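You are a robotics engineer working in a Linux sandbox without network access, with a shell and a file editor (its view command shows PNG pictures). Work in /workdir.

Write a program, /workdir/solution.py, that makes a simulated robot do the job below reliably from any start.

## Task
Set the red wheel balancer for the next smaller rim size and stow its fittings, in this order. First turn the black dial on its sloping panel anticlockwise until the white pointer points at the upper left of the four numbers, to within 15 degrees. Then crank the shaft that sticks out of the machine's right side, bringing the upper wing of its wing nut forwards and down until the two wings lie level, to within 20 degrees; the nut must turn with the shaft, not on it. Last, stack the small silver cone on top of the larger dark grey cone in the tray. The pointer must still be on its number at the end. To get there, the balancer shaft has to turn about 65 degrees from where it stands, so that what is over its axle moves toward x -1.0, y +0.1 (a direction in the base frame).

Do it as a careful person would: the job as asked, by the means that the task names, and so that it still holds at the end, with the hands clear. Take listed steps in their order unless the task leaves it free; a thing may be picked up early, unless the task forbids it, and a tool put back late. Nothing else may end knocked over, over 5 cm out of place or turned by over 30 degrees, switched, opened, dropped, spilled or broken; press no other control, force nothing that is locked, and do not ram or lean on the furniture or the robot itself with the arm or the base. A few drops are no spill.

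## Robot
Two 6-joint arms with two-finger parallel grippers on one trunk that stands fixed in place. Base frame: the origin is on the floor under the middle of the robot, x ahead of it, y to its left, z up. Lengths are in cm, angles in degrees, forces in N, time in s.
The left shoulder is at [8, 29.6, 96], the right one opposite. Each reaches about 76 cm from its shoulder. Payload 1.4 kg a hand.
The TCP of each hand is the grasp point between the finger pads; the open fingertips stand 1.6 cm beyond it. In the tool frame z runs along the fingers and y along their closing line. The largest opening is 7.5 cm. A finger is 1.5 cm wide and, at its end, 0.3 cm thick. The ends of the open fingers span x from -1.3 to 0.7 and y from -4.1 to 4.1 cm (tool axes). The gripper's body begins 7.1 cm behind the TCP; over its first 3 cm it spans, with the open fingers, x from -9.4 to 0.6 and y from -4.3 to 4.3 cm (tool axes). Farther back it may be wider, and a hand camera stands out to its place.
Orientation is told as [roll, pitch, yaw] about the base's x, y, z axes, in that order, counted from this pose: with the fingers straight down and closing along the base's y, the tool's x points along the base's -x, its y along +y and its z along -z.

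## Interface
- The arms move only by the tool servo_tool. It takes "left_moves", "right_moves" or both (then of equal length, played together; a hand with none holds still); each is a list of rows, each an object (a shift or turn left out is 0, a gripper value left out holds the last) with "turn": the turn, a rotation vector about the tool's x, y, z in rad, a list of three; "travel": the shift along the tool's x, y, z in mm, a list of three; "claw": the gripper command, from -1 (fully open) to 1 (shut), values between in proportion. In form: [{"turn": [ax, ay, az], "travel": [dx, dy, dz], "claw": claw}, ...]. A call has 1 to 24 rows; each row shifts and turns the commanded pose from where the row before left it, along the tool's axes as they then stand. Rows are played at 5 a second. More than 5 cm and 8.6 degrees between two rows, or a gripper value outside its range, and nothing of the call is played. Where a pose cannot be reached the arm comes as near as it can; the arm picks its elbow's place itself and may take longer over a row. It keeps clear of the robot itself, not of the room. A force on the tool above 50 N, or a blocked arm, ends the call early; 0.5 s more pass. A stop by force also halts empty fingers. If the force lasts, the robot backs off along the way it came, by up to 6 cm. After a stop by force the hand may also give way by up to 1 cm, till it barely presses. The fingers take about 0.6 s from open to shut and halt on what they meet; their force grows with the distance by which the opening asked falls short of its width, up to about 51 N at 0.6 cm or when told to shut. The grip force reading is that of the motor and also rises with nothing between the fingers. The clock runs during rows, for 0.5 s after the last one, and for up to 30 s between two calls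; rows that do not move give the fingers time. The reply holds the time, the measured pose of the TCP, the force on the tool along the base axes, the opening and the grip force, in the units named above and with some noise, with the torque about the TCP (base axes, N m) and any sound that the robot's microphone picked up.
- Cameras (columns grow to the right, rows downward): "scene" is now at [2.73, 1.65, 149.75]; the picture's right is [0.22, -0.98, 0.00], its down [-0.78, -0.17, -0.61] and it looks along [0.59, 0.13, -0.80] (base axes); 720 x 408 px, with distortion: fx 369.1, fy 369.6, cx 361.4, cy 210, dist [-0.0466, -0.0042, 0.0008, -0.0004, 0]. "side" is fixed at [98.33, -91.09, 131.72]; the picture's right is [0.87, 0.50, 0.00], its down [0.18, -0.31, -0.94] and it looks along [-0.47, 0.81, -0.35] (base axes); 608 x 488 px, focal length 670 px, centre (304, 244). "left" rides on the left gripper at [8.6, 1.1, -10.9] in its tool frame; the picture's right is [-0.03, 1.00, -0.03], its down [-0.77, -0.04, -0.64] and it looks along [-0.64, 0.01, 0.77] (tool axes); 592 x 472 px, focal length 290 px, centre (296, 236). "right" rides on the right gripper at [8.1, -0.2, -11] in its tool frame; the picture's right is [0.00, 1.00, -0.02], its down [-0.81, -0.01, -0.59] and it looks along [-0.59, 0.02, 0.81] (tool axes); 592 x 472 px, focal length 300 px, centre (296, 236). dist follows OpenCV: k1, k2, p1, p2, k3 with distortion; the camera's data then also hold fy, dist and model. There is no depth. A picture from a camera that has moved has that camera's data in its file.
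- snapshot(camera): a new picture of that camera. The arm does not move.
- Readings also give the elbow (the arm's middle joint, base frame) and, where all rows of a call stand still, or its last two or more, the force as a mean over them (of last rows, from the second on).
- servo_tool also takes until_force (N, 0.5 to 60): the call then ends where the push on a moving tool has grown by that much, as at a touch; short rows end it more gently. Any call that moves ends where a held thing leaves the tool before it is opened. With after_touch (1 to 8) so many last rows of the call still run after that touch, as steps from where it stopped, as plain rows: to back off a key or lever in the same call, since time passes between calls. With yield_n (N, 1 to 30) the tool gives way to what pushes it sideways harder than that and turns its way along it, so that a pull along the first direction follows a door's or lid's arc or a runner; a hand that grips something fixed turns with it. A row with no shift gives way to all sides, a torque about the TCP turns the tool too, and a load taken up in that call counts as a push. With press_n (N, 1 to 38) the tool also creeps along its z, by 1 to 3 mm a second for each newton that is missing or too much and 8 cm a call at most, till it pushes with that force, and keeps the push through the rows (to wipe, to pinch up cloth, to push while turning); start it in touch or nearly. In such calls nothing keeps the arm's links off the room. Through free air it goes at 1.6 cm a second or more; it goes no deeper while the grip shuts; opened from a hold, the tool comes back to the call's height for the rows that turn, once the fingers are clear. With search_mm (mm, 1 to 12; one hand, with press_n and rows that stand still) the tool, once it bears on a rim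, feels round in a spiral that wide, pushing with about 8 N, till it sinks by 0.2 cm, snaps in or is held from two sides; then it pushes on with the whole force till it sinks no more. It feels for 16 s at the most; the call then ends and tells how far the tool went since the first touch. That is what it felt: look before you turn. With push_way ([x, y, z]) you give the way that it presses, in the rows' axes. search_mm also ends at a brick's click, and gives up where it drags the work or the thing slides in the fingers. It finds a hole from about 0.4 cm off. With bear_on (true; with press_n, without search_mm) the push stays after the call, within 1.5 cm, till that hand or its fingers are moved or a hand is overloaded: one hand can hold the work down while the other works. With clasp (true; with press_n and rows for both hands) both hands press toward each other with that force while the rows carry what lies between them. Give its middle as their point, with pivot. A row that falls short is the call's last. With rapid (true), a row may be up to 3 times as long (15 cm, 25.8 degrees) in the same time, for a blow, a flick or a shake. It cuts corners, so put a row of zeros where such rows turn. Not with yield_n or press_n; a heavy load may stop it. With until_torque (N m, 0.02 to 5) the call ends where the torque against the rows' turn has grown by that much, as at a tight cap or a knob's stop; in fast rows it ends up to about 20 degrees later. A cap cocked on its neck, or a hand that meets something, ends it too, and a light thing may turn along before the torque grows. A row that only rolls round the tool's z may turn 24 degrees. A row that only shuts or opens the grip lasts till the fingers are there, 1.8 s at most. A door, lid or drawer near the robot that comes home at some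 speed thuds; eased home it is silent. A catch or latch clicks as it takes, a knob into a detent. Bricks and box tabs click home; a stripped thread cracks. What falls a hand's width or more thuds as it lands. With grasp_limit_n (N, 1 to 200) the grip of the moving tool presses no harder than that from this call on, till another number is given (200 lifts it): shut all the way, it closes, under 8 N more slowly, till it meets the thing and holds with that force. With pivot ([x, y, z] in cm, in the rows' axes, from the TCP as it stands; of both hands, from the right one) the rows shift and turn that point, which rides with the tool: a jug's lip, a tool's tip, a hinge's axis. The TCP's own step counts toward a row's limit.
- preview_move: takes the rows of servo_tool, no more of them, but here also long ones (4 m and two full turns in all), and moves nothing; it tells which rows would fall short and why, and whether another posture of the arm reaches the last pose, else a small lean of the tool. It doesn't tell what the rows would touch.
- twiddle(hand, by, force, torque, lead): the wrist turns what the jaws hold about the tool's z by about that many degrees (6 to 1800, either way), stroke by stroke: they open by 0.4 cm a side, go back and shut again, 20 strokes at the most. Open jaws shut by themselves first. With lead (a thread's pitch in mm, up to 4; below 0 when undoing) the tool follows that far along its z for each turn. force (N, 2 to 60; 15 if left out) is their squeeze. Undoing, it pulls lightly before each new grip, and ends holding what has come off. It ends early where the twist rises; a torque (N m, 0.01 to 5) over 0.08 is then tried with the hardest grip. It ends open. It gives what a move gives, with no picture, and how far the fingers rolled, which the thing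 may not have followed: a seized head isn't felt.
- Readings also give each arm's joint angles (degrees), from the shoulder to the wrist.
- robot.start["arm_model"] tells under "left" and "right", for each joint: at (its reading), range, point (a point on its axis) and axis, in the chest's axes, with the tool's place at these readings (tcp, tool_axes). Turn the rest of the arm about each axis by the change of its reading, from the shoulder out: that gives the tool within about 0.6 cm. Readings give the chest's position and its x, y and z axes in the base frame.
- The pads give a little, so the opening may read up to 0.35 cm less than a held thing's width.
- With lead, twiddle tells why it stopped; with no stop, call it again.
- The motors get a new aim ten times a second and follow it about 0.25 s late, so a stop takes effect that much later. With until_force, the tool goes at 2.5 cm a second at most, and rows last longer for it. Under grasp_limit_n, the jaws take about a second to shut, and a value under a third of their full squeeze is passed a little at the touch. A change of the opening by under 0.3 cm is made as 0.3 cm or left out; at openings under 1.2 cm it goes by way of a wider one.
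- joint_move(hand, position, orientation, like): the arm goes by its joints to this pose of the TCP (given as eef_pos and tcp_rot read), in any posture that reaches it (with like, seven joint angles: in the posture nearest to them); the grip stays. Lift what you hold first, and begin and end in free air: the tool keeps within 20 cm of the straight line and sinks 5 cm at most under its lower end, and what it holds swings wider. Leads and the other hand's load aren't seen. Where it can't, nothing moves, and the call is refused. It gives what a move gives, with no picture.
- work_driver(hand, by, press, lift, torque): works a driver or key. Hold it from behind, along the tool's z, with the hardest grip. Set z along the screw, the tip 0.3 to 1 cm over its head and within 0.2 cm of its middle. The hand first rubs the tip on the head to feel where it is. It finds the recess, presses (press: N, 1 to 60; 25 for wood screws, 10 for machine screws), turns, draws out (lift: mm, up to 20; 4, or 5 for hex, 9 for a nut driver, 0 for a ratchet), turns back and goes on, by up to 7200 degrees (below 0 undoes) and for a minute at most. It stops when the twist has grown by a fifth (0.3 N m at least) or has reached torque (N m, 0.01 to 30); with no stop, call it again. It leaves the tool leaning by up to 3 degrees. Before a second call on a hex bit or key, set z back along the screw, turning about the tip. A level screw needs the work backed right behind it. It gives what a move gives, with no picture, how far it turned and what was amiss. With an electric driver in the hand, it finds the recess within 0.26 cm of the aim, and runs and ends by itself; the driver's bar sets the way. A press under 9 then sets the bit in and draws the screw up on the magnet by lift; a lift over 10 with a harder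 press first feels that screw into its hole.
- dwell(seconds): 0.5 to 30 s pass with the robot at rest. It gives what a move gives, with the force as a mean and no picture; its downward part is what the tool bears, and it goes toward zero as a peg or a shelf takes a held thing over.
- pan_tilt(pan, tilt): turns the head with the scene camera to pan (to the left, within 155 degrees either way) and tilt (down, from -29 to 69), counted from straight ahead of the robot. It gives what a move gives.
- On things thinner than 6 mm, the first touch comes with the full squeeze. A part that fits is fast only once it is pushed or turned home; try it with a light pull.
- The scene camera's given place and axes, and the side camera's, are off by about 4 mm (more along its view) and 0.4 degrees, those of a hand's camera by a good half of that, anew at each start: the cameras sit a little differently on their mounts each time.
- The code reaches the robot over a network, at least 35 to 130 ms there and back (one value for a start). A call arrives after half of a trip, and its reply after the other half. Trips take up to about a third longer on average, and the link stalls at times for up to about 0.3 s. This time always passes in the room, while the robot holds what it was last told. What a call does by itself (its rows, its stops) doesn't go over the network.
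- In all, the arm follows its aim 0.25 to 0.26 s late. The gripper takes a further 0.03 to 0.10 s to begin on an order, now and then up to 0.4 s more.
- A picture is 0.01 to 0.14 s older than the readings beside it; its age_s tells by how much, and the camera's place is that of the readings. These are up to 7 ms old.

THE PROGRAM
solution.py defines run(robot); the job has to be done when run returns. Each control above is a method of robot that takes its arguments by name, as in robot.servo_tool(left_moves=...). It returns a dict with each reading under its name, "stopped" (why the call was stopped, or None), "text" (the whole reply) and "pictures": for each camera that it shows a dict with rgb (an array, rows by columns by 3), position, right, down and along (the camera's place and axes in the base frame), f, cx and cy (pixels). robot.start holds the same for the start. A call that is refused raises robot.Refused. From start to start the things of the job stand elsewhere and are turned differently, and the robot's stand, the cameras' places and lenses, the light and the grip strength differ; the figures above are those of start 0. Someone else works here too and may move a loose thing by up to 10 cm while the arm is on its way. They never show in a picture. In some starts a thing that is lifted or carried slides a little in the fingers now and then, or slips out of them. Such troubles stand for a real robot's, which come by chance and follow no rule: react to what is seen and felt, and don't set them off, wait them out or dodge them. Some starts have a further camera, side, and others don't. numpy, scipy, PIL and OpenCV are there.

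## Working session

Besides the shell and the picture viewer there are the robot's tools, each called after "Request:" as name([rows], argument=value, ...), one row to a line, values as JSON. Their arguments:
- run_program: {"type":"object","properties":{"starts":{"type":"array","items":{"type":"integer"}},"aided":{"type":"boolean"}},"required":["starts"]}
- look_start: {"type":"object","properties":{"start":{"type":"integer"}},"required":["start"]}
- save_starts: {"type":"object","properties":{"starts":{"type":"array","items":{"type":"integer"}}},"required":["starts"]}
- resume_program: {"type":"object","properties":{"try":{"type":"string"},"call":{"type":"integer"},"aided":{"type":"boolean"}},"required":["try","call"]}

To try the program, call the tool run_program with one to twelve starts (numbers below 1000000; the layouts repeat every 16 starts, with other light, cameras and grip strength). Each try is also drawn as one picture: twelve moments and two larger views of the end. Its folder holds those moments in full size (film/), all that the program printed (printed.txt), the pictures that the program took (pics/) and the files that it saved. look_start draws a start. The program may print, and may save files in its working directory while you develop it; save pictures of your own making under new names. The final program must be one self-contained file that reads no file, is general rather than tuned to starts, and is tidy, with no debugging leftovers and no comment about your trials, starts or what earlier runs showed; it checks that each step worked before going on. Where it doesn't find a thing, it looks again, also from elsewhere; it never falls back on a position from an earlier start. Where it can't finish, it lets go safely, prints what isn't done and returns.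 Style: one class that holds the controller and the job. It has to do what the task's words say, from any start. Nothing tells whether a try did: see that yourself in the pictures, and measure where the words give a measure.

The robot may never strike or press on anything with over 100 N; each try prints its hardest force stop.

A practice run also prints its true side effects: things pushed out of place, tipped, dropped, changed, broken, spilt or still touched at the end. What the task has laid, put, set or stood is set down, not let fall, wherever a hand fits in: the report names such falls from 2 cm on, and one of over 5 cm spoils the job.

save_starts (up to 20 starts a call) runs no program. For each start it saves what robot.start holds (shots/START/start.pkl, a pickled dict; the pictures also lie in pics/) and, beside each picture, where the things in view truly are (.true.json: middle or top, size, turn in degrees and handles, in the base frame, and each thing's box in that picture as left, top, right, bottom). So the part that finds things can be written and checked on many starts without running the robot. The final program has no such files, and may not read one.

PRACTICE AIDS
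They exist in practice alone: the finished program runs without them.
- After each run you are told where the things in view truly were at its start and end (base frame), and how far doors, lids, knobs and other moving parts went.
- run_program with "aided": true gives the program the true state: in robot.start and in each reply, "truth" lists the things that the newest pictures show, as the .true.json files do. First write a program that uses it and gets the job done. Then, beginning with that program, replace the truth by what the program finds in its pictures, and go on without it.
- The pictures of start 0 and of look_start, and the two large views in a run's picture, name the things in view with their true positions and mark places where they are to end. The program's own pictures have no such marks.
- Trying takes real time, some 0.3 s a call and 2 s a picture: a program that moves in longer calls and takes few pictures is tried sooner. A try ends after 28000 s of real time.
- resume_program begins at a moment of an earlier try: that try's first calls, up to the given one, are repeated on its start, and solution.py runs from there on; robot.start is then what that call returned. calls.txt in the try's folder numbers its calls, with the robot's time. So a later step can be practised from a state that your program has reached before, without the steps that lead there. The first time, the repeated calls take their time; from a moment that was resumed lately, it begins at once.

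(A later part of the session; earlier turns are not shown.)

```bash
cd /workdir && cat src/a_head.py
```

```text
"""Wheel balancer: set the rim-size dial, crank the shaft level, stack the cones.

The head camera finds the balancer by fitting a model of convex solids to the
edges in its picture. The hand cameras fit the same model and so tell where the
hands really are. Lengths are in cm, angles in degrees.

Machine frame: origin at the dial's foot, x toward the machine's back, y to its
left, z up; its lengths are those of a machine of scale 1.
"""
import itertools
from types import SimpleNamespace

import cv2
import numpy as np
from scipy.ndimage import uniform_filter1d
from scipy.spatial import ConvexHull
from scipy.spatial.transform import Rotation

# ------------------------------------------------------------------ geometry

AHEAD, LEFT, UP = np.eye(3)


def norm(v):
    return np.linalg.norm(v, axis=-1)


def unit(v):
    return np.asarray(v, float) / norm(v)[..., None]


def dot(a, b):
    return (a * b).sum(-1)


def spin(vector):
    """Rotation matrix of a rotation vector given in degrees."""
    vector = np.asarray(vector, float)
    turn = Rotation.from_rotvec(vector.reshape(-1, 3), degrees=True)
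    return turn.as_matrix().reshape(vector.shape + (3,))


def apply(matrix, vector):
    return np.einsum("...ij,...j->...i", matrix, vector)


def swing(start, toward, angle):
    """The direction `start` turned by `angle` toward the direction `toward`."""
    angle = np.radians(angle)[..., None]
    return np.cos(angle) * start + np.sin(angle) * toward


def tool_axes(z, y):
    """Tool orientation with the fingers along z, closing as nearly along y as can be."""
    x = unit(np.cross(y, z))
    z = np.broadcast_to(unit(z), x.shape)
    return np.stack([x, np.cross(z, x), z], -1)


def box(x, y, z):
    return np.array(list(itertools.product(x, y, z)), float)


def drum(profile, sides=24):
    """Corners of a body of revolution about z, from (z, radius) pairs."""
    ring = swing(AHEAD, LEFT, np.arange(sides) * 360 / sides)
    return np.concatenate([radius * ring + z * UP for z, radius in profile])


def solid(corners, colour=(np.nan,) * 3):
    """A convex solid. One without a colour hides things but offers no edges."""
    hull = ConvexHull(corners)
    return SimpleNamespace(corners=corners, hull=hull, colour=np.array(colour, float),
                           planes=np.unique(hull.equations.round(5), axis=0))


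def gap(solids, points):
    """Lower bound on the distance from each point to the nearest solid."""
    flat = points.reshape(-1, 3).T
    gaps = [(s.planes[:, :3] @ flat + s.planes[:, 3:]).max(0) for s in solids]
    return np.min(gaps, 0).reshape(points.shape[:-1])


def optimise(merit, mean, spread, rng, effort=100):
    """The parameters with the highest merit, and that merit, by a random search that narrows down."""
    best = np.array([mean], float)
    for share, count, keep in ((1, 20, 16), (.35, 6, 8), (.25, 4, 4), (.15, 3, 2), (.08, 3, 2), (.04, 2, 1)):
        tries = np.concatenate([best, rng.normal(rng.choice(best, count * effort), share * np.array(spread))])
        merits = merit(tries)
        best = tries[np.argsort(-merits)[:keep]]
    return best[0], merits.max()


# ---------------------------------------------------------------------- arms
# A posture is (azimuth, shoulder, elbow, wrist pitch, wrist yaw, roll).

HANDS = ("left", "right")
MIRROR = {"left": -1, "right": 1}
MOUNT = {"left": np.array([6., 30, 96]), "right": np.array([6., -30, 96])}
SHOULDER_OUT, UPPER_ARM, FOREARM, WRIST, PALM, TCP_ASIDE = 2, 26.4, 25.23, 7.4, 16.63, 4.4
STRAIGHT = 13.76                 # elbow reading of the stretched arm
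LIMITS = np.array([[-148, -88, STRAIGHT, -88, -88, -118], [148, 118, 175, 88, 88, 118]])
PARK = {hand: np.array([-65. * MIRROR[hand], -18, 95, 75, 0, 0]) for hand in HANDS}
OPEN, FINGERTIP = 7.5, 1.6
BEAM = box((-7.5, 15.6), (-43.7, 43.7), (78.5, 85.4))
TRUNK = [solid(BEAM), solid(box((-4, 14), (-8.5, 8.5), (0, 80))), solid(box((-7, 4), (-4, 4), (80, 165)))]
# Outline of one finger as the hand camera sees it (tool axes, y from its pad).
FINGER_OUTLINE = np.array([(-3.44, -.07, -2.63), (-.55, -.07, 1.46), (.56, -.07, 1.43),
                           (.59, .23, 1.59), (.83, .64, -1.61), (.94, 1.7, -4.43)])
# Arm faults: six joint offsets, shift and lean of the mount, sag of three joints.
FAULT_MEAN = np.array([0.] * 11 + [.3, .5, .6])
FAULT_SPREAD = np.array([1.2, 1.5, 1.5, 3.5, 3, 3, 1.5, 1.2, .8, .6, .6, .4, .6, .6])


def chain(hand, q):
    """TCP, tool axes, joint places and joint axes of postures q."""
    azimuth, shoulder, elbow, pitch, yaw, roll = np.moveaxis(np.asarray(q, float), -1, 0)
    out = swing(AHEAD, LEFT, azimuth)
    across = np.cross(UP, out)
    along = swing(UP, out, shoulder + elbow + pitch)
    under = np.cross(across, along)
    z = swing(along, across, yaw)
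    x = swing(under, np.cross(z, under), roll)
    links = [0 * out, SHOULDER_OUT * out, UPPER_ARM * swing(UP, out, shoulder),
             FOREARM * swing(UP, out, shoulder + elbow - STRAIGHT), WRIST * along, 0 * out]
    places = MOUNT[hand] + np.cumsum(np.stack(links, -2), -2)
    axes = np.stack([UP + 0 * out, across, across, across, -under, z], -2)
    return places[..., 5, :] + PALM * z + TCP_ASIDE * x, np.stack([x, np.cross(z, x), z], -1), places, axes


def inverse(hand, tcp, axes):
    """Postures that read as the given poses; the arm is stretched toward what it cannot reach."""
    x, z = axes[..., 0], axes[..., 2]
    hub = tcp - TCP_ASIDE * x - PALM * z - MOUNT[hand]
    azimuth = np.arctan2(hub[..., 1], hub[..., 0])
    out = swing(AHEAD, LEFT, np.degrees(azimuth))
    lean = (np.arctan2(dot(z, out), z[..., 2])) % (2 * np.pi)
    far = dot(hub, out) - SHOULDER_OUT - WRIST * np.sin(lean)
    high = hub[..., 2] - WRIST * np.cos(lean)
    bend = np.arccos(np.clip((far ** 2 + high ** 2 - UPPER_ARM ** 2 - FOREARM ** 2) / (2 * UPPER_ARM * FOREARM), -1, 1))
    shoulder = np.arctan2(far, high) - np.arctan2(FOREARM * np.sin(bend), UPPER_ARM + FOREARM * np.cos(bend))
    elbow = bend + np.radians(STRAIGHT)
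    yaw = np.arcsin(np.clip(dot(z, np.cross(UP, out)), -1, 1))
    under = swing(out, -UP, np.degrees(lean))
    roll = np.arctan2(dot(x, np.cross(z, under)), dot(x, under))
    return np.degrees(np.stack([azimuth, shoulder, elbow, lean - shoulder - elbow, yaw, roll], -1))


def slack(q):
    """How far postures keep from their nearest joint limit."""
    return np.minimum(q - LIMITS[0], LIMITS[1] - q).min(-1)


def fault_effect(hand, q):
    """Matrix that turns the arm's faults into the shift and turn of its TCP."""
    tcp, _, places, axes = chain(hand, q)
    tcp = tcp[..., None, :]
    joints = np.concatenate([np.radians(np.cross(axes, tcp - places)), axes], -1)
    frame = np.eye(3) + 0 * tcp
    shift = np.concatenate([frame, 0 * frame], -1)
    lean = np.concatenate([np.radians(np.cross(frame, tcp - MOUNT[hand])), frame], -1)[..., :2, :]
    far = dot(np.concatenate([places[..., 1:5, :], tcp], -2), np.cross(axes[..., 1:2, :], UP))
    loads = far @ np.array([[-3.3, 1.2, .9, .8, .4], [0, -2.1, .9, .8, .4], [0, 0, -3.6, 2.4, 1.2]]).T / 50
    return np.concatenate([joints, shift, lean, joints[..., 1:4, :] * loads[..., None]], -2).swapaxes(-1, -2)


def hand_balls(width):
    """Balls (x, y, z, radius in tool axes) that fill the hand; the first two are the fingertips."""
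    finger = np.array([(.1, .2, 1.1, .5), (-.4, .2, -.2, .8), (0, .4, -2, .8), (-2.6, .4, -2.7, .8), (-.5, 1.2, -4.5, 1.2),
                       (-4.4, .8, -4.6, 1.3), (-4.4, 2.8, -6.3, 1.3), (-1, 2.8, -6.5, 1.3), (-8, 1, -6.3, 1.4)])
    fingers = ((finger + [0, width / 2, 0, 0])[:, None] * [[1, 1, 1, 1], [1, -1, 1, 1]]).reshape(-1, 4)
    body = [(x, y, -7.9, 1.5) for x in (-.5, -3.1, -5.7, -8.3) for y in (-3.7, 3.7)]
    wrist = [(-7.8, 0, -10.3, 2.4), (-4.4, 0, -11, 3), (-4.4, 0, -14, 3), (-4.4, 0, -17, 3.3)]
    camera = [(9, 0, -12.2, 2.3), (5.5, 0, -12.3, 1), (2, 0, -12.3, 1)]
    return np.concatenate([fingers, body, wrist, camera])


def hand_hulls(width):
    """Corners (tool axes) of the solids that the hand hides from its own camera."""
    finger = np.concatenate([box((-.9, .9), (-.25, .6), (1.9,)), box((-9.6, .9), (-.25, 4.3), (-7, -5))]) + width / 2 * LEFT
    return [box((-9.6, .8), (-5, 5), (-9, -6.5)), finger, finger * [1, -1, 1]]


# ------------------------------------------------------------------- machine

ROOM, BLACK, RED, GREY = (130, 125, 115), (25, 25, 25), (190, 25, 25), (125, 127, 115)
WHITE, GREEN, YELLOW = (225, 222, 220), (35, 150, 75), (220, 175, 25)
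PANEL_UP, PANEL_OUT = swing(AHEAD, UP, 42), swing(UP, -AHEAD, 42)
PANEL = np.array([PANEL_UP, LEFT, PANEL_OUT])
DIAL_HEIGHT = 93
KNOB_RADIUS, KNOB_HEIGHT = 1.6, 2.3
UPPER_LEFT = 40                  # the number's place, anticlockwise from the dial's top
AXLE = np.array([-26.67, 0, -21.7])
WING = ((3, -46.4), (7.3, -47.45), (11.9, -49.3))    # (radius, y) along a wing
WING_AT_REST, LEVEL = 25, 90     # angles of the upper wing
WING_AT_HAND = np.array([-1.3, 0, 2])   # where the shut fingers push it, in tool axes
TRAY_FLOOR = -6.72
TRAY_MIDDLE = np.array([-32, 3, TRAY_FLOOR])
SMALL = SimpleNamespace(profile=((0, 3.6), (1, 3.6), (3.5, 2.35), (3.5, 1.82)), height=3.5, tones=(135, 240), tint=.13)
LARGE = SimpleNamespace(profile=((0, 4.4), (1.2, 4.4), (4, 2.93), (4, 1.8)), height=4, tones=(50, 120), tint=.19)
HOVER = 1.2                      # room between the two cones while the small one is carried


def on_shaft(*profile):
    return drum(profile) @ np.array([UP, AHEAD, LEFT]) + AXLE


def wing_point(angle, radius):
    """A point on the wing that leans `angle` from upright toward the machine's front."""
    radius = np.asarray(radius, float)[..., None]
    return AXLE + radius * swing(UP, -AHEAD, angle) + np.interp(radius, *zip(*WING)) * LEFT


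def wings(angle):
    """The four straight pieces of the two wings."""
    return [solid(np.concatenate([wing_point(a, radius) + drum([(0, .85)], 10) @ spin(a * LEFT) for radius, _ in ends]), BLACK)
            for a in (angle, angle + 180) for ends in (WING[:2], WING[1:])]


KNOB = solid(drum([(-.15, 1.7), (KNOB_HEIGHT, KNOB_RADIUS)]) @ PANEL, BLACK)
DUSTER = solid(np.concatenate([box((-30, -12), (-8, 16), (TRAY_FLOOR,)), box((-27, -16), (-6, 11), (1.9,))]))
BALANCER = [
    solid(box((-44.71, 14.22), (-12.35, 35.97), (-94, -13.21)), RED),            # body
    solid(box((-50.36, 16.58), (-14.4, 43.56), (-13.21, -7.38)), BLACK),         # cap
    solid(box((-50.38, -9.23), (-14.52, 45.32), (-7.38, -6.07)), BLACK),         # tray
    solid(np.concatenate([box((-7.78, 16.58), (-14.4, 17.16), (-7.38,)),
                          box((8.26, 16.58), (-14.4, 17.16), (7.06,))]), BLACK),  # console
    solid(box((-7.14, 11), (17.16, 38.59), (-7.38, 8.87)), RED),                 # pedestal
    solid(box((-9.89, 13), (13.65, 41.02), (8.87, 10.87)), BLACK),               # its top
    solid(box((-7.19, -7.14), (23.58, 34.11), (-2.04, 6.93)), WHITE),            # its label
    solid(box((-4, 2), (3.5, 52), (19.2, 55))),                                  # monitor
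    solid(box((-7.95, 7.49), (-14.58, 8.22), (-.23, -.18)) @ PANEL, GREY),       # panel
    solid(drum([(-.18, 3.73), (-.15, 3.73)], 32) @ PANEL, WHITE),                # dial scale
    solid((drum([(.4, 1.2), (1.31, 1.2)]) + [-2.11, -10.86, 0]) @ PANEL, GREEN),
    solid((drum([(.4, 1.2), (1.31, 1.2)]) + [4.82, -10.86, 0]) @ PANEL, YELLOW),
    solid(on_shaft((-12.35, 3.24), (-21.63, 3.24)), BLACK),
    solid(on_shaft((-21.63, 2.16), (-42.89, 2.16)), BLACK),
    solid(on_shaft((-27.68, 3.07), (-29.66, 5.58), (-33.97, 5.58)), BLACK),
    solid(on_shaft((-33.97, 8.7), (-35.33, 8.7)), BLACK),                        # flange
    solid(on_shaft((-35.33, 6.13), (-39.11, 6.13), (-41.7, 4.09)), BLACK),
    solid(on_shaft((-42.89, 3.46), (-47.48, 3.46)), BLACK),                      # nut
    solid(on_shaft((-47.48, 1.85), (-53.7, 1.85))),                              # bare end
]
SURROUNDINGS = [solid(box((8, 60), (-75, -22), (-30, 90))), solid(box((9, 14), (-24, -13), (-24, -16))),
                solid(box((-90, 40), (62, 90), (-95, 90))),                      # hood, its hinge, wall
                solid(box((-4, 6.7), (-12.8, -8.9), (0, 2.2)) @ PANEL)]          # a guard over the buttons
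WING_SWEEP = solid(on_shaft((-45.5, 8), (-48, 12.5), (-50, 12.5)))
TRAY_LOAD = solid(box((-50, -25), (-14, 45), (TRAY_FLOOR, -2.5)))


# -------------------------------------------------------------------- vision

def make_view(picture):
    """A picture with its camera. Its tones are evened out so that edges in the dark count too."""
    axes = np.array([picture["right"], picture["down"], picture["along"]]).T
    return SimpleNamespace(
        eye=np.array(picture["position"], float), axes=Rotation.from_matrix(axes).as_matrix(),
        focal=np.array([picture["f"], picture.get("fy", picture["f"])]),
        centre=np.array([picture["cx"], picture["cy"]]) - .5, dist=np.array(picture.get("dist", np.zeros(5))),
        image=16 * np.sqrt(np.asarray(picture["rgb"], np.float32) + 6))


def placed(view, eye, axes):
    return SimpleNamespace(**{**vars(view), "eye": eye, "axes": axes})


def project(view, points):
    local = (points - view.eye) @ view.axes
    flat = local[..., :2] / np.maximum(local[..., 2:], 1e-3)
    if view.dist.any():
        k1, k2, p1, p2, k3 = view.dist
        r2 = np.minimum(dot(flat, flat), 3)[..., None]
        skew = np.array([p2, p1])
        flat = flat * (1 + r2 * (k1 + r2 * (k2 + r2 * k3)) + 2 * (flat @ skew)[..., None]) + r2 * skew
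    return flat * view.focal + view.centre


def blur(image, sigma):
    return cv2.GaussianBlur(image, (0, 0), sigma)


def sample(image, pixels):
    grid = pixels.reshape(-1, pixels.shape[-2], 2).astype(np.float32)
    values = cv2.remap(image, grid, None, cv2.INTER_LINEAR, borderMode=cv2.BORDER_REPLICATE)
    return values.reshape(pixels.shape[:-1] + image.shape[2:])


def in_picture(image, pixels, border=3):
    return ((pixels > border) & (pixels < np.array(image.shape[1::-1]) - 1 - border)).all(-1)


def first_hit(solids, eye, rays):
    """Index of the solid that each ray meets first, or -1."""
    nearest, index = np.full(rays.shape[:-1], np.inf), np.full(rays.shape[:-1], -1)
    for k, s in enumerate(solids):
        rate = rays @ s.planes[:, :3].T
        at = -(s.planes[:, :3] @ eye + s.planes[:, 3]) / np.where(rate == 0, 1e-12, rate)
        enter, leave = np.where(rate < 0, at, 0).max(-1), np.where(rate >= 0, at, np.inf).min(-1)
        hit = (0 < enter) & (enter < np.minimum(leave, nearest))
        nearest[hit], index[hit] = enter[hit], k
    return index


def outline(solids, eye, step):
    """Visible contour points, `step` radians apart: places, tangents, outward normals, colour steps."""
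    parts = []
    for k, s in enumerate(solids):
        if np.isnan(s.colour[0]):
            continue
        front = s.hull.equations @ np.append(eye, 1) > 0
        face, corner = np.nonzero(front[:, None] & ~front[s.hull.neighbors])
        a, b = (s.corners[s.hull.simplices[face, (corner + i) % 3]] for i in (1, 2))
        lengths = norm(unit(a - eye) - unit(b - eye))
        starts = np.append(0, np.cumsum(lengths))
        at = np.arange(step / 2, starts[-1], step)
        edge = np.searchsorted(starts, at) - 1
        points = a[edge] + (b - a)[edge] * ((at - starts[edge]) / lengths[edge])[:, None]
        tangents = unit(b - a)[edge]
        outward = unit(np.cross(tangents, points - eye))
        outward *= np.sign(dot(points - s.corners.mean(0), outward))[:, None]
        parts.append((points, tangents, outward, np.full(len(at), k)))
    points, tangents, outward, owner = map(np.concatenate, zip(*parts))
    colours = np.array([s.colour for s in solids] + [ROOM])
    inner, close, farther = (first_hit(solids, eye, unit(points - eye) + side * outward) for side in (-.0008, .0008, .006))
    change = colours[close] - colours[owner]
    good = (inner == owner) & (norm(change) > 30) & (colours[close] == colours[farther]).all(1)
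    return np.stack([points[good], tangents[good], outward[good], unit(change[good])])


def edge_pixels(draw, x, edges):
    """Pixels and outward normals of the edges, as draw(x, points) shows them."""
    points, tangents, outward = edges[:3]
    pixels = draw(x, points)
    normals = unit(draw(x, points + .05 * tangents) - pixels + 1e-12)[..., ::-1] * [1, -1]
    return pixels, normals * np.sign(dot(draw(x, points + .05 * outward) - pixels, normals))[..., None]


def pixel_rates(draw, x, points):
    """Derivatives of the points' pixels by each parameter."""
    return (draw(x + 1e-3 * np.eye(len(x)), points) - draw(x, points)) / 1e-3


def nearest_edges(image, pixels, normals, changes, reach):
    """Offset along each normal to the best colour step within reach, and its weight."""
    steps = np.arange(-reach - 1, reach + 2.)
    profile = dot(sample(image, pixels[:, None] + steps[:, None] * normals[:, None]), changes[:, None])
    slope = (profile[:, 2:] - profile[:, :-2]) / 2
    peak = (slope[:, 1:-1] >= slope[:, 2:]) & (slope[:, 1:-1] > slope[:, :-2])
    merit = peak * np.sqrt(slope[:, 1:-1].clip(0)) * np.exp(-.7 * (steps[2:-2] / reach) ** 2)
    best = merit.argmax(1)
    before, top, after = (slope[np.arange(len(pixels)), best + i] for i in range(3))
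    found = (merit.max(1) > 0) & in_picture(image, pixels)
    offset = steps[best + 2] + .5 * (before - after) / np.minimum(before - 2 * top + after, -1e-6)
    return offset * found, ((top - 3) / 12).clip(0, 1) * found


def refine(image, draw, edges, x, mean, cov, reaches):
    """Pull parameters x onto the picture's edges, given their prior mean and covariance."""
    prior = np.linalg.inv(cov)
    for reach in reaches:
        pixels, normals = edge_pixels(draw, x, edges)
        offset, weight = nearest_edges(image, pixels, normals, edges[3], reach)
        rates = dot(pixel_rates(draw, x, edges[0]), normals)
        step = np.zeros(len(x))
        for share in (1, .7, .5, .5):
            weighted = rates * weight * (1 - ((offset - step @ rates) / (share * reach)) ** 2).clip(0) ** 2 / 4
            step = np.linalg.solve(weighted @ rates.T + prior, weighted @ offset + prior @ (mean - x))
        x = x + step
    matched = weight @ (np.abs(offset - step @ rates) < 1.3)
    return SimpleNamespace(x=x, information=weighted @ rates.T, matched=matched,
                           share=matched / max(in_picture(image, pixels).sum(), 1))


def search(image, draw, edges, mean, cov, rng, tries=2500):
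    """A few distinct parameter sets whose edges roughly fit the picture, coarse to fine."""
    edges = edges[:, ::max(1, edges.shape[1] // 200)]
    rates = pixel_rates(draw, mean, edges[0]).reshape(len(mean), -1)
    metric = rates @ rates.T / edges.shape[1]
    guesses = rng.multivariate_normal(mean, cov, tries)
    for width, keep in ((9, 20), (6, 20), (4, 20), (2.5, 5)):
        soft = blur(image, .6 * width)
        pixels, normals = edge_pixels(draw, guesses, edges)
        change = dot(sample(soft, pixels + width * normals) - sample(soft, pixels - width * normals), edges[3])
        merit = np.where(in_picture(image, pixels), np.tanh(change / 60), .2).mean(1)
        best = []
        for guess in guesses[np.argsort(-merit)[:400]]:
            if len(best) < keep and all((guess - b) @ metric @ (guess - b) > width ** 2 for b in best):
                best.append(guess)
        scatter = np.linalg.inv(metric * len(mean) / (1.2 * width) ** 2 + 3 * np.linalg.inv(cov))
        guesses = np.concatenate([best, np.repeat(best, 50, 0) + rng.multivariate_normal(0 * mean, scatter, 50 * len(best))])
    return best


def fit_model(image, draw, edges_at, mean, cov, rng):
    """Best fit of a model whose visible edges are edges_at(x); None if too little of it shows."""
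    def shown(x, border):
        edges = edges_at(x)
        return edges[:, in_picture(image, draw(x, edges[0]), border)]

    sharp = blur(image, .8)
    edges = shown(mean, -30)
    if edges.shape[1] < 40:
        return None
    rough = max((refine(sharp, draw, edges, x, mean, cov, (8, 5, 3)) for x in search(image, draw, edges, mean, cov, rng)),
                key=lambda fit: fit.matched)
    edges = shown(rough.x, 0)
    return refine(sharp, draw, edges, rough.x, mean, 9 * cov, (6, 4, 3, 3)) if edges.shape[1] >= 40 else None


def fit_balancer(view, x, spread, rng):
    """Fit the balancer's (x, y, z, yaw, scale in percent) to a view of the head camera."""
    def draw(x, points):
        axes = spin(x[..., 3:4] * UP) * x[..., 4, None, None] / 100
        return project(view, x[..., None, :3] + points @ axes.swapaxes(-1, -2))

    def edges_at(x):
        def local(points):
            return (points - x[:3]) @ spin(x[3] * UP) * 100 / x[4]
        return outline(BALANCER + [KNOB, DUSTER, solid(local(BEAM))], local(view.eye), 4 / view.focal[0])

    # The machine may be shifted, swung about the robot, or larger along with its whole workplace.
    modes = np.array([[1, 0, 0, 0, 0], [0, 1, 0, 0, 0], [0, 0, 1, 0, 0],
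                      [*np.radians(np.cross(UP, x[:3])), 1, 0], [*x[:3] / x[4], 0, 1]]) * np.array(spread)[:, None]
    return fit_model(view.image, draw, edges_at, x, modes.T @ modes, rng)


def pointer_angle(view):
    """Angle of the dial's pointer, anticlockwise from the top; None if it doesn't show."""
    angles = np.arange(-180., 180)
    along, across = swing(PANEL_UP, LEFT, angles)[:, None, None], swing(LEFT, -PANEL_UP, angles)[:, None, None]
    radii, asides = np.arange(0, 2.05, .1)[:, None, None], np.arange(-.8, .81, .04)[:, None]
    patch = sample(blur(view.image, .8).mean(-1), project(view, (KNOB_HEIGHT + .15) * PANEL_OUT + radii * along + asides * across))
    bands = uniform_filter1d(patch, 5, axis=2)
    ridge = bands[..., 7:-7] - np.maximum(bands[..., :-14], bands[..., 14:])
    bars = uniform_filter1d(ridge, 13, axis=1)[:, 6:-6].max((1, 2))
    bars = uniform_filter1d(bars, 9, mode="wrap")
    return angles[bars.argmax()] if bars.max() > 12 else None


def wing_angle(view, guess, rng):
    """Angle of the wing that stands near `guess`; None if the wings don't show."""
    def draw(x, points):
        return project(view, AXLE + points @ spin(x[..., :1] * LEFT)) + x[..., None, 1:]

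    def edges_at(x):
        edges = outline(BALANCER + wings(x[0]) + view.robot, view.eye, 2 / view.focal[0])
        edges[0] -= AXLE
        return edges[:, (edges[0, :, 1] < -44) & (norm(edges[0, :, ::2]) > 4)] @ spin(-x[0] * LEFT)

    fit = fit_model(view.image, draw, edges_at, np.array([guess, 0., 0]), np.diag([25., 2, 2]) ** 2, rng)
    print('wing', fit and (fit.x, round(fit.matched), round(fit.share, 2)), file=open('log.txt', 'a'))  # DEV
    return fit.x[0] if fit and fit.matched > 20 and fit.share > .3 else None


def cone_edges(cone, eye, x):
    """Ends of short pieces of the outline, top rim and bore of cones x = (foot, size)."""
    feet, sizes = x[:, None, :3], x[:, None, 3:]
    heights, radii = np.transpose(cone.profile)
    sight = (eye - feet) / sizes
    toward, far = unit(sight * [1, 1, 0]), norm(sight[..., :2])
    slope = (radii[1] - radii[2]) / (heights[2] - heights[1])
    # How far round, from the side that faces the eye, the foot and the flank can be seen.
    foot, flank = (np.degrees(np.arccos(np.clip((radii[1] - s * (sight[..., 2] - heights[1])) / far, -1, 1))) for s in (0, slope))
    stretches = ((0, foot, 0, 0, 8), (foot, foot, 0, 1, 2), (foot, flank, 1, 1, 3), (flank, flank, 1, 2, 4),
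                 (0, 180, 2, 2, 10), (0, 180, 3, 3, 9))
    pieces = []
    for first, last, low, high, count in stretches:
        at = ((np.arange(count)[:, None] + [.45, .55]) / count).ravel()
        height, radius = (np.interp(low + at * (high - low), range(4), values)[:, None] for values in (heights, radii))
        pieces += [radius * swing(toward, side * np.cross(UP, toward), first + at * (last - first)) + height * UP for side in (-1, 1)]
    return feet + sizes * np.concatenate(pieces, 1)


def cone_merit(view, cone, width):
    """A function that tells how well cones (foot, size) fit the picture's edges, `width` pixels wide; 1 at best."""
    soft = blur(view.image, .7 * width)
    hidden = np.ones(soft.shape[:2], np.float32)
    hidden[4:-4, 4:-4] = 0
    for part in view.robot[1:]:
        cv2.fillConvexPoly(hidden, cv2.convexHull(project(view, part.corners).clip(-3000, 3000).astype(np.int32)), 1)

    def merit(x):
        ends = project(view, cone_edges(cone, view.eye, x))
        pixels, along = (ends[:, 1::2] + ends[:, ::2]) / 2, width * unit(ends[:, 1::2] - ends[:, ::2] + 1e-9)
        across, lengthwise = (np.abs((sample(soft, pixels + step) - sample(soft, pixels - step)).mean(-1))
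                              for step in (along[..., ::-1] * [1, -1], along))
        edge = (across - 2 * lengthwise).clip(0) / (across + 3) + .04 * np.log1p(across / 3)
        # Its flank has to be grey, and as light or dark as it should be.
        toward = unit((view.eye - x[:, None, :3]) * [1, 1, 0])
        flank = project(view, x[:, None, :3] + cone.height * (.87 * swing(toward, np.cross(UP, toward), np.arange(-60, 61, 30)) + .64 * UP))
        colour = sample(soft, flank).mean(1)
        tone, tint = colour.mean(1), np.ptp(colour, axis=1) / colour.max(1)
        unlike = .005 * np.abs(tone - tone.clip(*cone.tones)) + 1.5 * (tint - cone.tint).clip(0)
        return np.where(sample(hidden, pixels) > 0, .25, edge).mean(1) - unlike * (sample(hidden, flank) == 0).mean(1)
    return merit


def find_cone(view, cone, near, reach, rng, size=1., rise=0.):
    """The cone within `reach` of a place: its foot, size and merit. With rise, its height is sought, not its size."""
    pixel = norm(near - view.eye) / view.focal[0]
    steps = np.arange(-reach, reach + .01, max(.22, 1.2 * pixel))
    levels = np.arange(-rise, rise + .01, .3)
    tries = np.array(np.meshgrid(steps, steps, levels, size)).reshape(4, -1).T + [*near, 0]
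    tries = tries[gap([TRAY_LOAD], tries[:, :3]) < 12]
    merit = cone_merit(view, cone, max(1.3, .18 / pixel))
    merits = np.concatenate([merit(part) for part in np.array_split(tries, 1 + len(tries) // 2000)])
    merit = cone_merit(view, cone, max(1.1, .08 / pixel))
    for keep, spread, count in ((20, .15, 1000), (6, .1, 400), (2, .05, 300)):
        tries = rng.choice(tries[np.argsort(-merits)[:keep]], count)
        tries += rng.normal(0, spread, (count, 4)) * [1, 1, rise > 0, .15 * (rise == 0)]
        merits = merit(tries)
    best = tries[merits.argmax()]
    return SimpleNamespace(foot=best[:3], size=best[3], merit=merits.max())


def is_raised(cone):
    return cone.foot[2] > TRAY_FLOOR + LARGE.height / 2
```

```bash
cd /workdir && cat src/b_ctl.py src/c_dial.py src/d_crank.py
```

```text
# ----------------------------------------------------------------------- job

class BalancerJob:
    """Drives the robot through the job. A step that cannot be done raises RuntimeError."""

    def __init__(self, robot):
        self.robot = robot
        self.readings = robot.start
        self.rng = np.random.default_rng(0)
        self.origin = self.heading = self.scale = None
        self.loads = [WING_SWEEP, TRAY_LOAD]
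        self.sightings = {hand: [] for hand in HANDS}
        self.faults = {hand: FAULT_MEAN for hand in HANDS}
        self.camera_shift = {hand: self.find_camera_shift(hand) for hand in HANDS}
        for hand in HANDS:
            # Pointing straight down, a hand is read within some millimetres.
            self.sightings[hand].append((self.posture(hand), np.zeros(6), np.diag([.6] * 3 + [20] * 3) ** 2))

    # Frames and readings.

    def to_base(self, points):
        return self.origin + self.scale * np.asarray(points) @ self.heading.T

    def to_machine(self, points):
        return (points - self.origin) @ self.heading / self.scale

    def read_pose(self, hand):
        turn = Rotation.from_euler("xyz", self.readings[hand + "_tcp_rot"], degrees=True)
        return np.array(self.readings[hand + "_eef_pos"]), turn.as_matrix() * [-1, 1, -1]

    def posture(self, hand):
        return inverse(hand, *self.read_pose(hand))

    def width(self, hand):
        return self.readings[hand + "_gripper_width"]

    def true_pose(self, hand, q=None):
        """Where the TCP really is in postures q, or now."""
        q = self.posture(hand) if q is None else q
        tcp, axes, _, _ = chain(hand, q)
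        error = fault_effect(hand, q) @ self.faults[hand]
        return tcp + error[..., :3], spin(error[..., 3:]) @ axes

    def solve(self, hand, tcp, axes):
        """Postures that really bring the TCP to the given poses."""
        q = inverse(hand, tcp, axes)
        for _ in range(3):
            error = fault_effect(hand, q) @ self.faults[hand]
            q = inverse(hand, tcp - error[..., :3], spin(-error[..., 3:]) @ axes)
        return q

    # Looking.

    def find_camera_shift(self, hand):
        """How far the hand's camera sits from its told place, by the outline of the fingers."""
        tcp, axes = self.read_pose(hand)
        view = make_view(self.robot.snapshot(camera=hand)["pictures"][hand])
        view = placed(view, (view.eye - tcp) @ axes, axes.T @ view.axes)
        at = np.concatenate([np.linspace(.05, .95, 10), [1.3, 1.7, 2.3, 2.7], np.linspace(3.05, 4.95, 16)])
        sides = np.diff(FINGER_OUTLINE, axis=0)[at.astype(int)]
        points = FINGER_OUTLINE[at.astype(int)] + (at % 1)[:, None] * sides + self.width(hand) / 2 * LEFT
        points, sides = (np.concatenate([a, a * [1, -1, 1]]) for a in (points, unit(sides)))
        shift = np.zeros(3)
        for width, spread in ((2.5, 1), (1.5, .3), (1, .1), (1, .04)):
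            soft = blur(view.image, .8 * width)
            shifts = shift + self.rng.normal(0, spread, (1200, 3)) * [.2, .2, .5] @ view.axes.T
            pixels = project(view, points - shifts[:, None])
            normals = unit(project(view, points + .05 * sides - shifts[:, None]) - pixels)[..., ::-1] * [width, -width]
            change = norm(sample(soft, pixels + normals) - sample(soft, pixels - normals))
            shift = shifts[np.sqrt(change + 4).mean(1).argmax()]
        return shift

    def estimate_faults(self, hand, q):
        """Fit the arm's faults to its sightings, above all those near posture q. Returns their covariance."""
        information = np.diag(FAULT_SPREAD ** -2)
        pull = information @ FAULT_MEAN
        for seen_at, error, cov in self.sightings[hand]:
            doubt = .06 + .25 * min(1, np.abs(seen_at - q).max() / 50)
            effect = fault_effect(hand, seen_at)
            weighted = effect.T @ np.linalg.inv(cov + np.diag([doubt] * 3 + [2 * doubt] * 3) ** 2)
            information, pull = information + weighted @ effect, pull + weighted @ error
        self.faults[hand] = np.linalg.solve(information, pull)
        return np.linalg.inv(information)

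    def glance(self, hand):
        """A view of the hand's camera in the machine frame; view.robot holds the solids in its way."""
        view = make_view(self.robot.snapshot(camera=hand)["pictures"][hand])
        tcp, axes = self.read_pose(hand)
        view.in_hand = placed(view, (view.eye - tcp) @ axes + self.camera_shift[hand], axes.T @ view.axes)
        return self.carried(hand, view, *self.true_pose(hand))

    def carried(self, hand, view, tcp, axes):
        """The view in the machine frame, if the hand has the given pose."""
        view = placed(view, self.to_machine(tcp + axes @ view.in_hand.eye), self.heading.T @ axes @ view.in_hand.axes)
        hulls = [BEAM] + [tcp + hull @ axes.T for hull in hand_hulls(self.width(hand))]
        view.robot = [solid(self.to_machine(hull)) for hull in hulls]
        return view

    def look(self, hand):
        """Like glance, but first learn from the balancer's edges where the hand really is."""
        view = self.glance(hand)
        q = self.posture(hand)
        tcp, axes = self.read_pose(hand)

        def draw(x, points):
            return project(view.in_hand, (self.to_base(points) - tcp - x[..., None, :3]) @ spin(x[..., 3:]) @ axes)

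        def view_at(x):
            return self.carried(hand, view, tcp + x[:3], spin(x[3:]) @ axes)

        def edges_at(x):
            moved = view_at(x)
            return outline(BALANCER + [KNOB, DUSTER] + moved.robot, moved.eye, 4 / view.focal[0])

        effect = fault_effect(hand, q)
        cov = effect @ self.estimate_faults(hand, q) @ effect.T + np.diag([.25] * 3 + [.5] * 3) ** 2
        fit = fit_model(view.image, draw, edges_at, effect @ self.faults[hand], cov, self.rng)
        view.located = bool(fit and fit.matched * fit.share > 28 and fit.share > .45)
        self.fit = fit  # DEV
        if view.located:
            self.sightings[hand].append((q, fit.x, np.linalg.inv(fit.information + .01 * np.eye(6))))
            self.estimate_faults(hand, q)
        return view_at(effect @ self.faults[hand])

    # Moving.

    def servo(self, hand, rows, **options):
        """Play rows; False if they were stopped."""
        for first in range(0, len(rows), 24):
            self.readings = self.robot.servo_tool(**{hand + "_moves": rows[first:first + 24]}, **options)
            if self.readings["stopped"]:
                return False
        return True

    def play(self, hand, path, step=4., **options):
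        """Shift the hand's command as the path of postures does, by `step` cm a row at most."""
        rows = []
        for a, b in zip(path, path[1:]):
            for count in itertools.count(1):
                tcp, axes, _, _ = chain(hand, np.linspace(a, b, count + 1))
                back = axes[:-1].swapaxes(1, 2)
                travel, turn = apply(back, np.diff(tcp, axis=0)), Rotation.from_matrix(back @ axes[1:]).as_rotvec()
                if norm(travel).max() < step and norm(turn).max() < np.radians(8.4) and np.abs(b - a).max() < 12 * count:
                    break
            rows += [{"travel": (10 * t).tolist(), "turn": w.tolist()} for t, w in zip(travel, turn)]
        return self.servo(hand, rows + [{}], **options)

    def go(self, hand, *postures, **options):
        """Move from where the hand is read through the postures."""
        return self.play(hand, [self.posture(hand), *np.clip(postures, *LIMITS)], **options)

    def creep(self, hand, postures, **options):
        """Go to one posture after another, so that each move makes up for what the last fell short."""
        return all(self.go(hand, q, **options) for q in postures)

    def shift(self, hand, by, **options):
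        tcp, axes = self.true_pose(hand)
        return self.go(hand, *(self.solve(hand, tcp + share * by, axes) for share in (.5, 1)), **options)

    def grip(self, hand, width, force=200):
        self.servo(hand, [{"claw": float(1 - 2 * width / OPEN)}, {}, {}], grasp_limit_n=force)
        return self.width(hand)

    def clearance(self, hand, q, width, others, skip=0):
        """Free room round the arm in postures q, leaving out the first `skip` balls of the hand."""
        tcp, axes = self.true_pose(hand, q)
        _, _, places, joint_axes = chain(hand, q)
        _, shoulder, elbow, wrist, hub, _ = np.moveaxis(places, -2, 0)
        over = joint_axes[..., 4, :]
        arm = ([shoulder + t * (elbow - shoulder) for t in (.5, .75, 1)] + [elbow + t * (wrist - elbow) for t in (.2, .4, .6, .8, 1)]
               + [hub + 6.3 * over, (wrist + hub) / 2 + 3 * over, (wrist + hub) / 2 + 7.3 * over])
        balls = hand_balls(width)[skip:]
        centres = np.concatenate([tcp[..., None, :] + balls[:, :3] @ axes.swapaxes(-1, -2), np.stack(arm, -2)], -2)
        radii = np.append(balls[:, 3], [4, 4, 5.5, 5, 4.5, 4, 3.5, 3.5, 4.5, 4, 3])
        machine = self.scale * gap(BALANCER + SURROUNDINGS + others, self.to_machine(centres))
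        return (np.minimum(machine, gap(TRUNK, centres)) - radii).min(-1)

    def travel(self, hand, goal):
        """Take the hand to a posture through free air, by way of another one if need be."""
        start, goal = self.posture(hand), np.clip(goal, *LIMITS)
        width, others = self.width(hand), [KNOB, DUSTER] + self.loads
        need = min(4, self.clearance(hand, np.array([start, goal]), width, others).min() - .3)

        def lack(via):
            way = np.concatenate([np.linspace(start, via, 16), np.linspace(via, goal, 16)])
            away = np.minimum(np.abs(way - start).max(-1), np.abs(way - goal).max(-1))
            wanted = np.minimum(4, need + .08 * (away - 15).clip(0))
            return (wanted - self.clearance(hand, way, width, others)).max(0).clip(0)

        def merit(via):
            return 20 * np.minimum(slack(via), 3) - 100 * lack(via) - norm(via - start) - norm(via - goal)

        via = (start + goal) / 2
        if lack(via) > 0:
            via, _ = optimise(merit, via, [35] * 6, self.rng, effort=15)
        if lack(via) > max(need / 4, 0):
            raise RuntimeError(f"there is no free way for the {hand} arm")
        if not self.go(hand, via, goal):
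            raise RuntimeError(f"the {hand} arm was stopped on its way")

    def clear_the_view(self):
        """Lift both hands off the work and swing them to the sides."""
        for hand in HANDS:
            tcp, axes = self.read_pose(hand)
            outward = unit((tcp - MOUNT[hand]) * [1, 1, 0])
            raised = inverse(hand, np.append(tcp[:2], max(tcp[2], 104)), spin(25 * np.cross(outward, UP)) @ axes)
            if not self.go(hand, raised, PARK[hand]):
                raise RuntimeError(f"the {hand} arm was stopped on its way")

    def find_balancer(self):
        """Find the balancer with the head camera, looking about if need be."""
        for pan, tilt in ((0, 50), (-30, 50), (30, 50), (0, 40), (0, 62)):
            view = self.head_view(pan, tilt)
            guesses = [np.array([*.97 * spin(yaw * UP) @ [*dial, DIAL_HEIGHT], yaw, 97])
                       for yaw in (25, 5, -15, -40, -65) for dial in ((78, 5), (80, 25), (62, 48))]
            fits = [fit for fit in (fit_balancer(view, x, (8, 10, .7, 9, 5), self.rng) for x in guesses) if fit]
            if not fits:
                continue
            x = max(fits, key=lambda fit: fit.matched).x
            middle = x[:3] + spin(x[3] * UP) @ [-22, -6, 0]
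            view = self.head_view(np.degrees(np.arctan2(middle[1], middle[0])), 53)
            fit = fit_balancer(view, x, (1, 1, 1, 1, 1), self.rng)
            if fit and fit.matched > 150 and fit.share > .42:
                self.origin, self.heading, self.scale = fit.x[:3], spin(fit.x[3] * UP), fit.x[4] / 100
                return
        raise RuntimeError("the balancer was not found")

    def head_view(self, pan, tilt):
        self.readings = self.robot.pan_tilt(pan=float(pan), tilt=float(tilt))
        return make_view(self.robot.snapshot(camera="scene")["pictures"]["scene"])

    # The dial. It may stand at the very end of the arm's reach, so the fingers
    # pinch it aslant where they must, and the wrist rolls in short strokes. The
    # wrist then hangs close over the duster, so it comes and goes from above.

    def knob_pose(self, plan, roll):
        """Pose that takes the knob, rolled anticlockwise from the stroke's middle."""
        axes = plan.axes @ spin(np.multiply.outer(-roll, UP))
        rising = axes[..., 1] * np.where(axes[..., 1] @ PANEL_OUT < 0, -1, 1)[..., None]
        over = unit(rising - dot(rising, PANEL_OUT)[..., None] * PANEL_OUT)
        tips = plan.height * PANEL_OUT + 1.8 * (rising - over) + .15 * axes[..., 0]
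        return self.to_base(tips - FINGERTIP / self.scale * axes[..., 2]), self.heading @ axes

    def drawn_back(self, hand, tcp, axes, back, rise=0):
        """Posture `back` from a pose at the knob: along the fingers while a low wrist rises, then along the knob's axis."""
        fingers, first = axes[..., 2], min(back, 1.3)
        tips = tcp + (FINGERTIP - first) * fingers + (back - first) * self.heading @ PANEL_OUT + rise * UP
        axes = spin(first * np.interp(-fingers[..., 2:], (.25, .6), (4.5, 0)) * np.cross(UP, fingers)) @ axes
        return self.solve(hand, tips - FINGERTIP * axes[..., 2], axes)

    def knob_posture(self, plan, roll, back=0, rise=0):
        return self.drawn_back(plan.hand, *self.knob_pose(plan, roll), back, rise)

    def plan_dial(self, hand, margin=1.2):
        """The best way for this hand to turn the knob: tool axes (machine frame), half stroke, fingertips' height."""
        def plan(x):
            return SimpleNamespace(hand=hand, axes=tool_axes(x[..., :3], x[..., 3:6]), stroke=x[..., 6].clip(11, 23), height=.5)

        def merit(x):
            plans = plan(x)
            rolls = (-plans.stroke, plans.stroke)
            q = np.array([self.knob_posture(plans, roll, *off) for off in ((0, 0), (4, 1.5)) for roll in rolls])
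            room = self.clearance(hand, np.array([*q, self.knob_posture(plans, 0, 6, 5)]), 5, self.loads, skip=6).min(0)
            soft_room = self.clearance(hand, q, 5, [DUSTER], skip=6).min(0)
            short = np.max([norm(self.true_pose(hand, at)[0] - self.knob_pose(plans, roll)[0]) for at, roll in zip(q, rolls)], 0)
            askew, aslant, _ = (PANEL_OUT @ plans.axes).T
            self.note = (room[0], soft_room[0], plans.stroke[0], np.degrees(np.arcsin(askew[0])), np.degrees(np.arcsin(aslant[0])), q[0, 0])  # DEV
            return (2.5 * np.minimum(room, margin) + .6 * np.minimum(room, 2.5)
                    + np.minimum(soft_room, -.5) + .8 * np.minimum(soft_room, 2)
                    + np.minimum(slack(q).min(0), 8) / 4 + np.minimum(q[..., 2].min(0), 45) / 25
                    + plans.stroke / 10 - 5 * short - 6 * aslant ** 2 - 30 * askew ** 2)

        fingers = unit(-self.to_machine(MOUNT[hand])) - .3 * UP
        x, value = optimise(merit, [*fingers, *LEFT, 15], [.3] * 3 + [9] * 3 + [5], self.rng)
        return SimpleNamespace(**vars(plan(x)), merit=value)

    def read_pointer(self, plan):
        """The pointer's angle, from the first place before the dial where it shows."""
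        for back, rise in ((4, 2), (6, 5), (11, 8)):
            self.go(plan.hand, self.knob_posture(plan, 0, back, rise))
            view = self.look(plan.hand)
            angle = pointer_angle(view) if view.located else None
            if angle is not None:
                return angle
        raise RuntimeError("the dial's pointer cannot be seen")

    def stroke_dial(self, plan, roll):
        """Pinch the knob, roll the hand anticlockwise from -roll to roll, and let go. False if the way was barred."""
        hand = plan.hand
        self.grip(hand, self.scale * np.interp(abs(plan.axes[:, 1] @ PANEL_OUT), (.15, .55), (5.8, 4.8)))
        if not self.creep(hand, [self.knob_posture(plan, -roll, back, rise) for back, rise in ((4, 1.2), (3.2, .5), (2.4, 0))]):
            return False
        self.look(hand)
        self.creep(hand, [self.knob_posture(plan, -roll, back) for back in (1.6, 1.1, .5, 0)], until_force=35)
        self.log('  in', self.state(hand, self.knob_posture(plan, -roll)))  # DEV
        if norm(self.true_pose(hand)[0] - self.knob_pose(plan, -roll)[0]) > 1.4:
            return False
        self.grip(hand, 0, 12)
        path = [self.knob_posture(plan, angle) for angle in np.linspace(-roll, roll, 2 + int(abs(roll) / 4))]
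        for leg in zip(path, path[1:]):
            if self.width(hand) > 1:
                self.play(hand, leg)
        self.log('  rolled', self.state(hand, self.knob_posture(plan, roll)))  # DEV
        if self.width(hand) < 2 * KNOB_RADIUS * self.scale - .1:
            # The fingers had only the knob's edge, so the next pinch goes deeper.
            plan.height = max(plan.height - .3, -.2)
        self.grip(hand, max(self.width(hand) + .8, 4.2))
        self.go(hand, *(self.drawn_back(hand, *self.true_pose(hand), *off) for off in ((1.3, 0), (2.5, .5), (4, 1.5))), step=1.5)
        return True

    def set_dial(self):
        plan = max((self.plan_dial(hand) for hand in HANDS), key=lambda option: option.merit)
        hand = plan.hand
        self.grip(hand, 5)
        self.travel(hand, self.knob_posture(plan, 0, 10, 6))
        self.look(hand)
        plan = self.plan_dial(hand)
        self.log('plan', hand, np.array(self.note[:5]), self.note[5])  # DEV
        self.travel(hand, self.knob_posture(plan, 0, 6, 4))
        self.look(hand)
        barred = 0
        for strokes in itertools.count():
            missing = UPPER_LEFT - self.read_pointer(plan)
            self.log('missing', missing, round(self.T['rim size dial']['now'] - 80) if self.T else '')  # DEV
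            if abs(missing) <= (6 if strokes < 8 else 10):
                break
            if strokes == 16 or barred == 4:
                raise RuntimeError("the pointer does not come to its number")
            if not self.stroke_dial(plan, np.clip(.5 * missing, -plan.stroke, plan.stroke)):
                barred += 1
                self.go(hand, self.knob_posture(plan, 0, 6, 3))
                plan = self.plan_dial(hand, margin=1.5 + barred)
                self.log('plan', hand, np.array(self.note[:5]), self.note[5])  # DEV
                self.travel(hand, self.knob_posture(plan, 0, 6, 4))
        self.go(hand, self.knob_posture(plan, 0, 10, 6))
        self.travel(hand, PARK[hand])

    # The shaft. It turns lightly, so the right hand's shut fingers push the wing
    # round; a grip would not fit between the nut and the robot's beam.

    def wing_axes(self, plan, angle):
        return spin(plan.rate * (angle - LEVEL)) @ plan.axes

    def wing_posture(self, plan, angle, back=0, aside=0):
        """Posture that touches the wing at this angle, or stands back and aside (toward the camera) from there."""
        axes = self.heading @ self.wing_axes(plan, angle)
        return self.solve("right", self.to_base(wing_point(angle, plan.radius)) - axes @ (WING_AT_HAND + [-aside, 0, back]), axes)

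    def plan_crank(self):
        """Where to push the wing, the tool axes (machine frame) when it lies level, and how they turn on the way."""
        def plan(x):
            return SimpleNamespace(axes=tool_axes(x[..., :3], x[..., 3:6]), rate=x[..., 6:9], radius=x[..., 9].clip(7, 9.5))

        def merit(x):
            plans, room, spare, awkward = plan(x), np.inf, np.inf, 0
            for angle, back in (WING_AT_REST, 6), (WING_AT_REST - 10, 0), (55, 0), (LEVEL, 0), (LEVEL, 6):
                q = self.wing_posture(plans, angle, back)
                side, _, fingers = np.moveaxis(self.wing_axes(plans, angle), -1, 0)
                rod = unit(wing_point(angle, plans.radius + 1) - wing_point(angle, plans.radius - 1))
                room = np.minimum(room, self.clearance("right", q, 0, wings(angle)[2:] + [TRAY_LOAD, DUSTER], skip=4))
                spare = np.minimum(spare, slack(q))
                # The fingers should lie across the wing and push end on, with the camera facing the machine.
                awkward += (1.2 * dot(side, rod) ** 2 - unit(fingers - .3 * side) @ swing(-AHEAD, -UP, angle)
                            - np.minimum(unit(fingers - .7 * side) @ LEFT, .4))
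            self.note = (room[0], spare[0], awkward[0])  # DEV
            return np.minimum(room, 2.5) + np.minimum(room, 4) + np.minimum(spare, 10) / 3 + plans.radius / 4 - awkward

        return plan(optimise(merit, [*-UP, *LEFT, *-.2 * LEFT, 8.5], [.5] * 3 + [9] * 3 + [.25] * 3 + [2], self.rng)[0])

    def read_wing(self, plan, guess):
        """The upper wing's angle, from the first place over it where it shows."""
        for back, aside in ((10, 1), (12, 5), (7, 0)):
            self.go("right", self.wing_posture(plan, np.clip(guess, 35, 75), back, aside), step=1.5)
            view = self.look("right")
            self.keep(view, 'wing')  # DEV
            angle = wing_angle(view, guess, self.rng)
            self.log('wing', angle, self.T and (self.T['balancer shaft']['now'], self.T['balancer wing nut']['now']))  # DEV
            if angle is not None:
                return angle
        raise RuntimeError("the wing nut cannot be seen")

    def push_wing(self, plan, angle, aim):
        """Push the wing from one angle to the other, or till it resists, and back off. Returns how far the hand got."""
        self.creep("right", [self.wing_posture(plan, angle - 10, back) for back in (5, 3, 1.5)])
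        self.look("right")
        for angle in np.linspace(angle - 10, aim, 3 + int((aim - angle) / 4)):
            free = self.go("right", self.wing_posture(plan, angle), step=.5, until_force=25)
            self.log('  push', round(angle), self.T and self.T['balancer shaft']['now'], self.state('right', self.wing_posture(plan, angle)))  # DEV
            if not free or norm(self.readings["right_ft_force"]) > 16:
                break
        self.shift("right", -3 * self.true_pose("right")[1][:, 2], step=1)
        return angle

    def crank_shaft(self):
        self.grip("right", 0, 10)
        self.travel("right", self.wing_posture(self.plan_crank(), 40, 12, 4))
        self.look("right")
        plan = self.plan_crank()
        self.log('plan', np.array(self.note), plan.radius)  # DEV
        self.travel("right", self.wing_posture(plan, 40, 12, 2))
        angle, aim, resisted = self.read_wing(plan, WING_AT_REST), LEVEL - 1, 0
        while angle < LEVEL - 10 and aim < LEVEL + 20 and resisted < 2:
            before, reached = angle, self.push_wing(plan, angle, aim)
            angle = self.read_wing(plan, reached)
            if reached == aim:
                aim += 6
            elif angle < before + 5:
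                resisted += 1
        self.travel("right", PARK["right"])
        if abs(angle - LEVEL) > 18:
            raise RuntimeError(f"the wings stay {abs(angle - LEVEL):.0f} degrees from level and are not forced")
```

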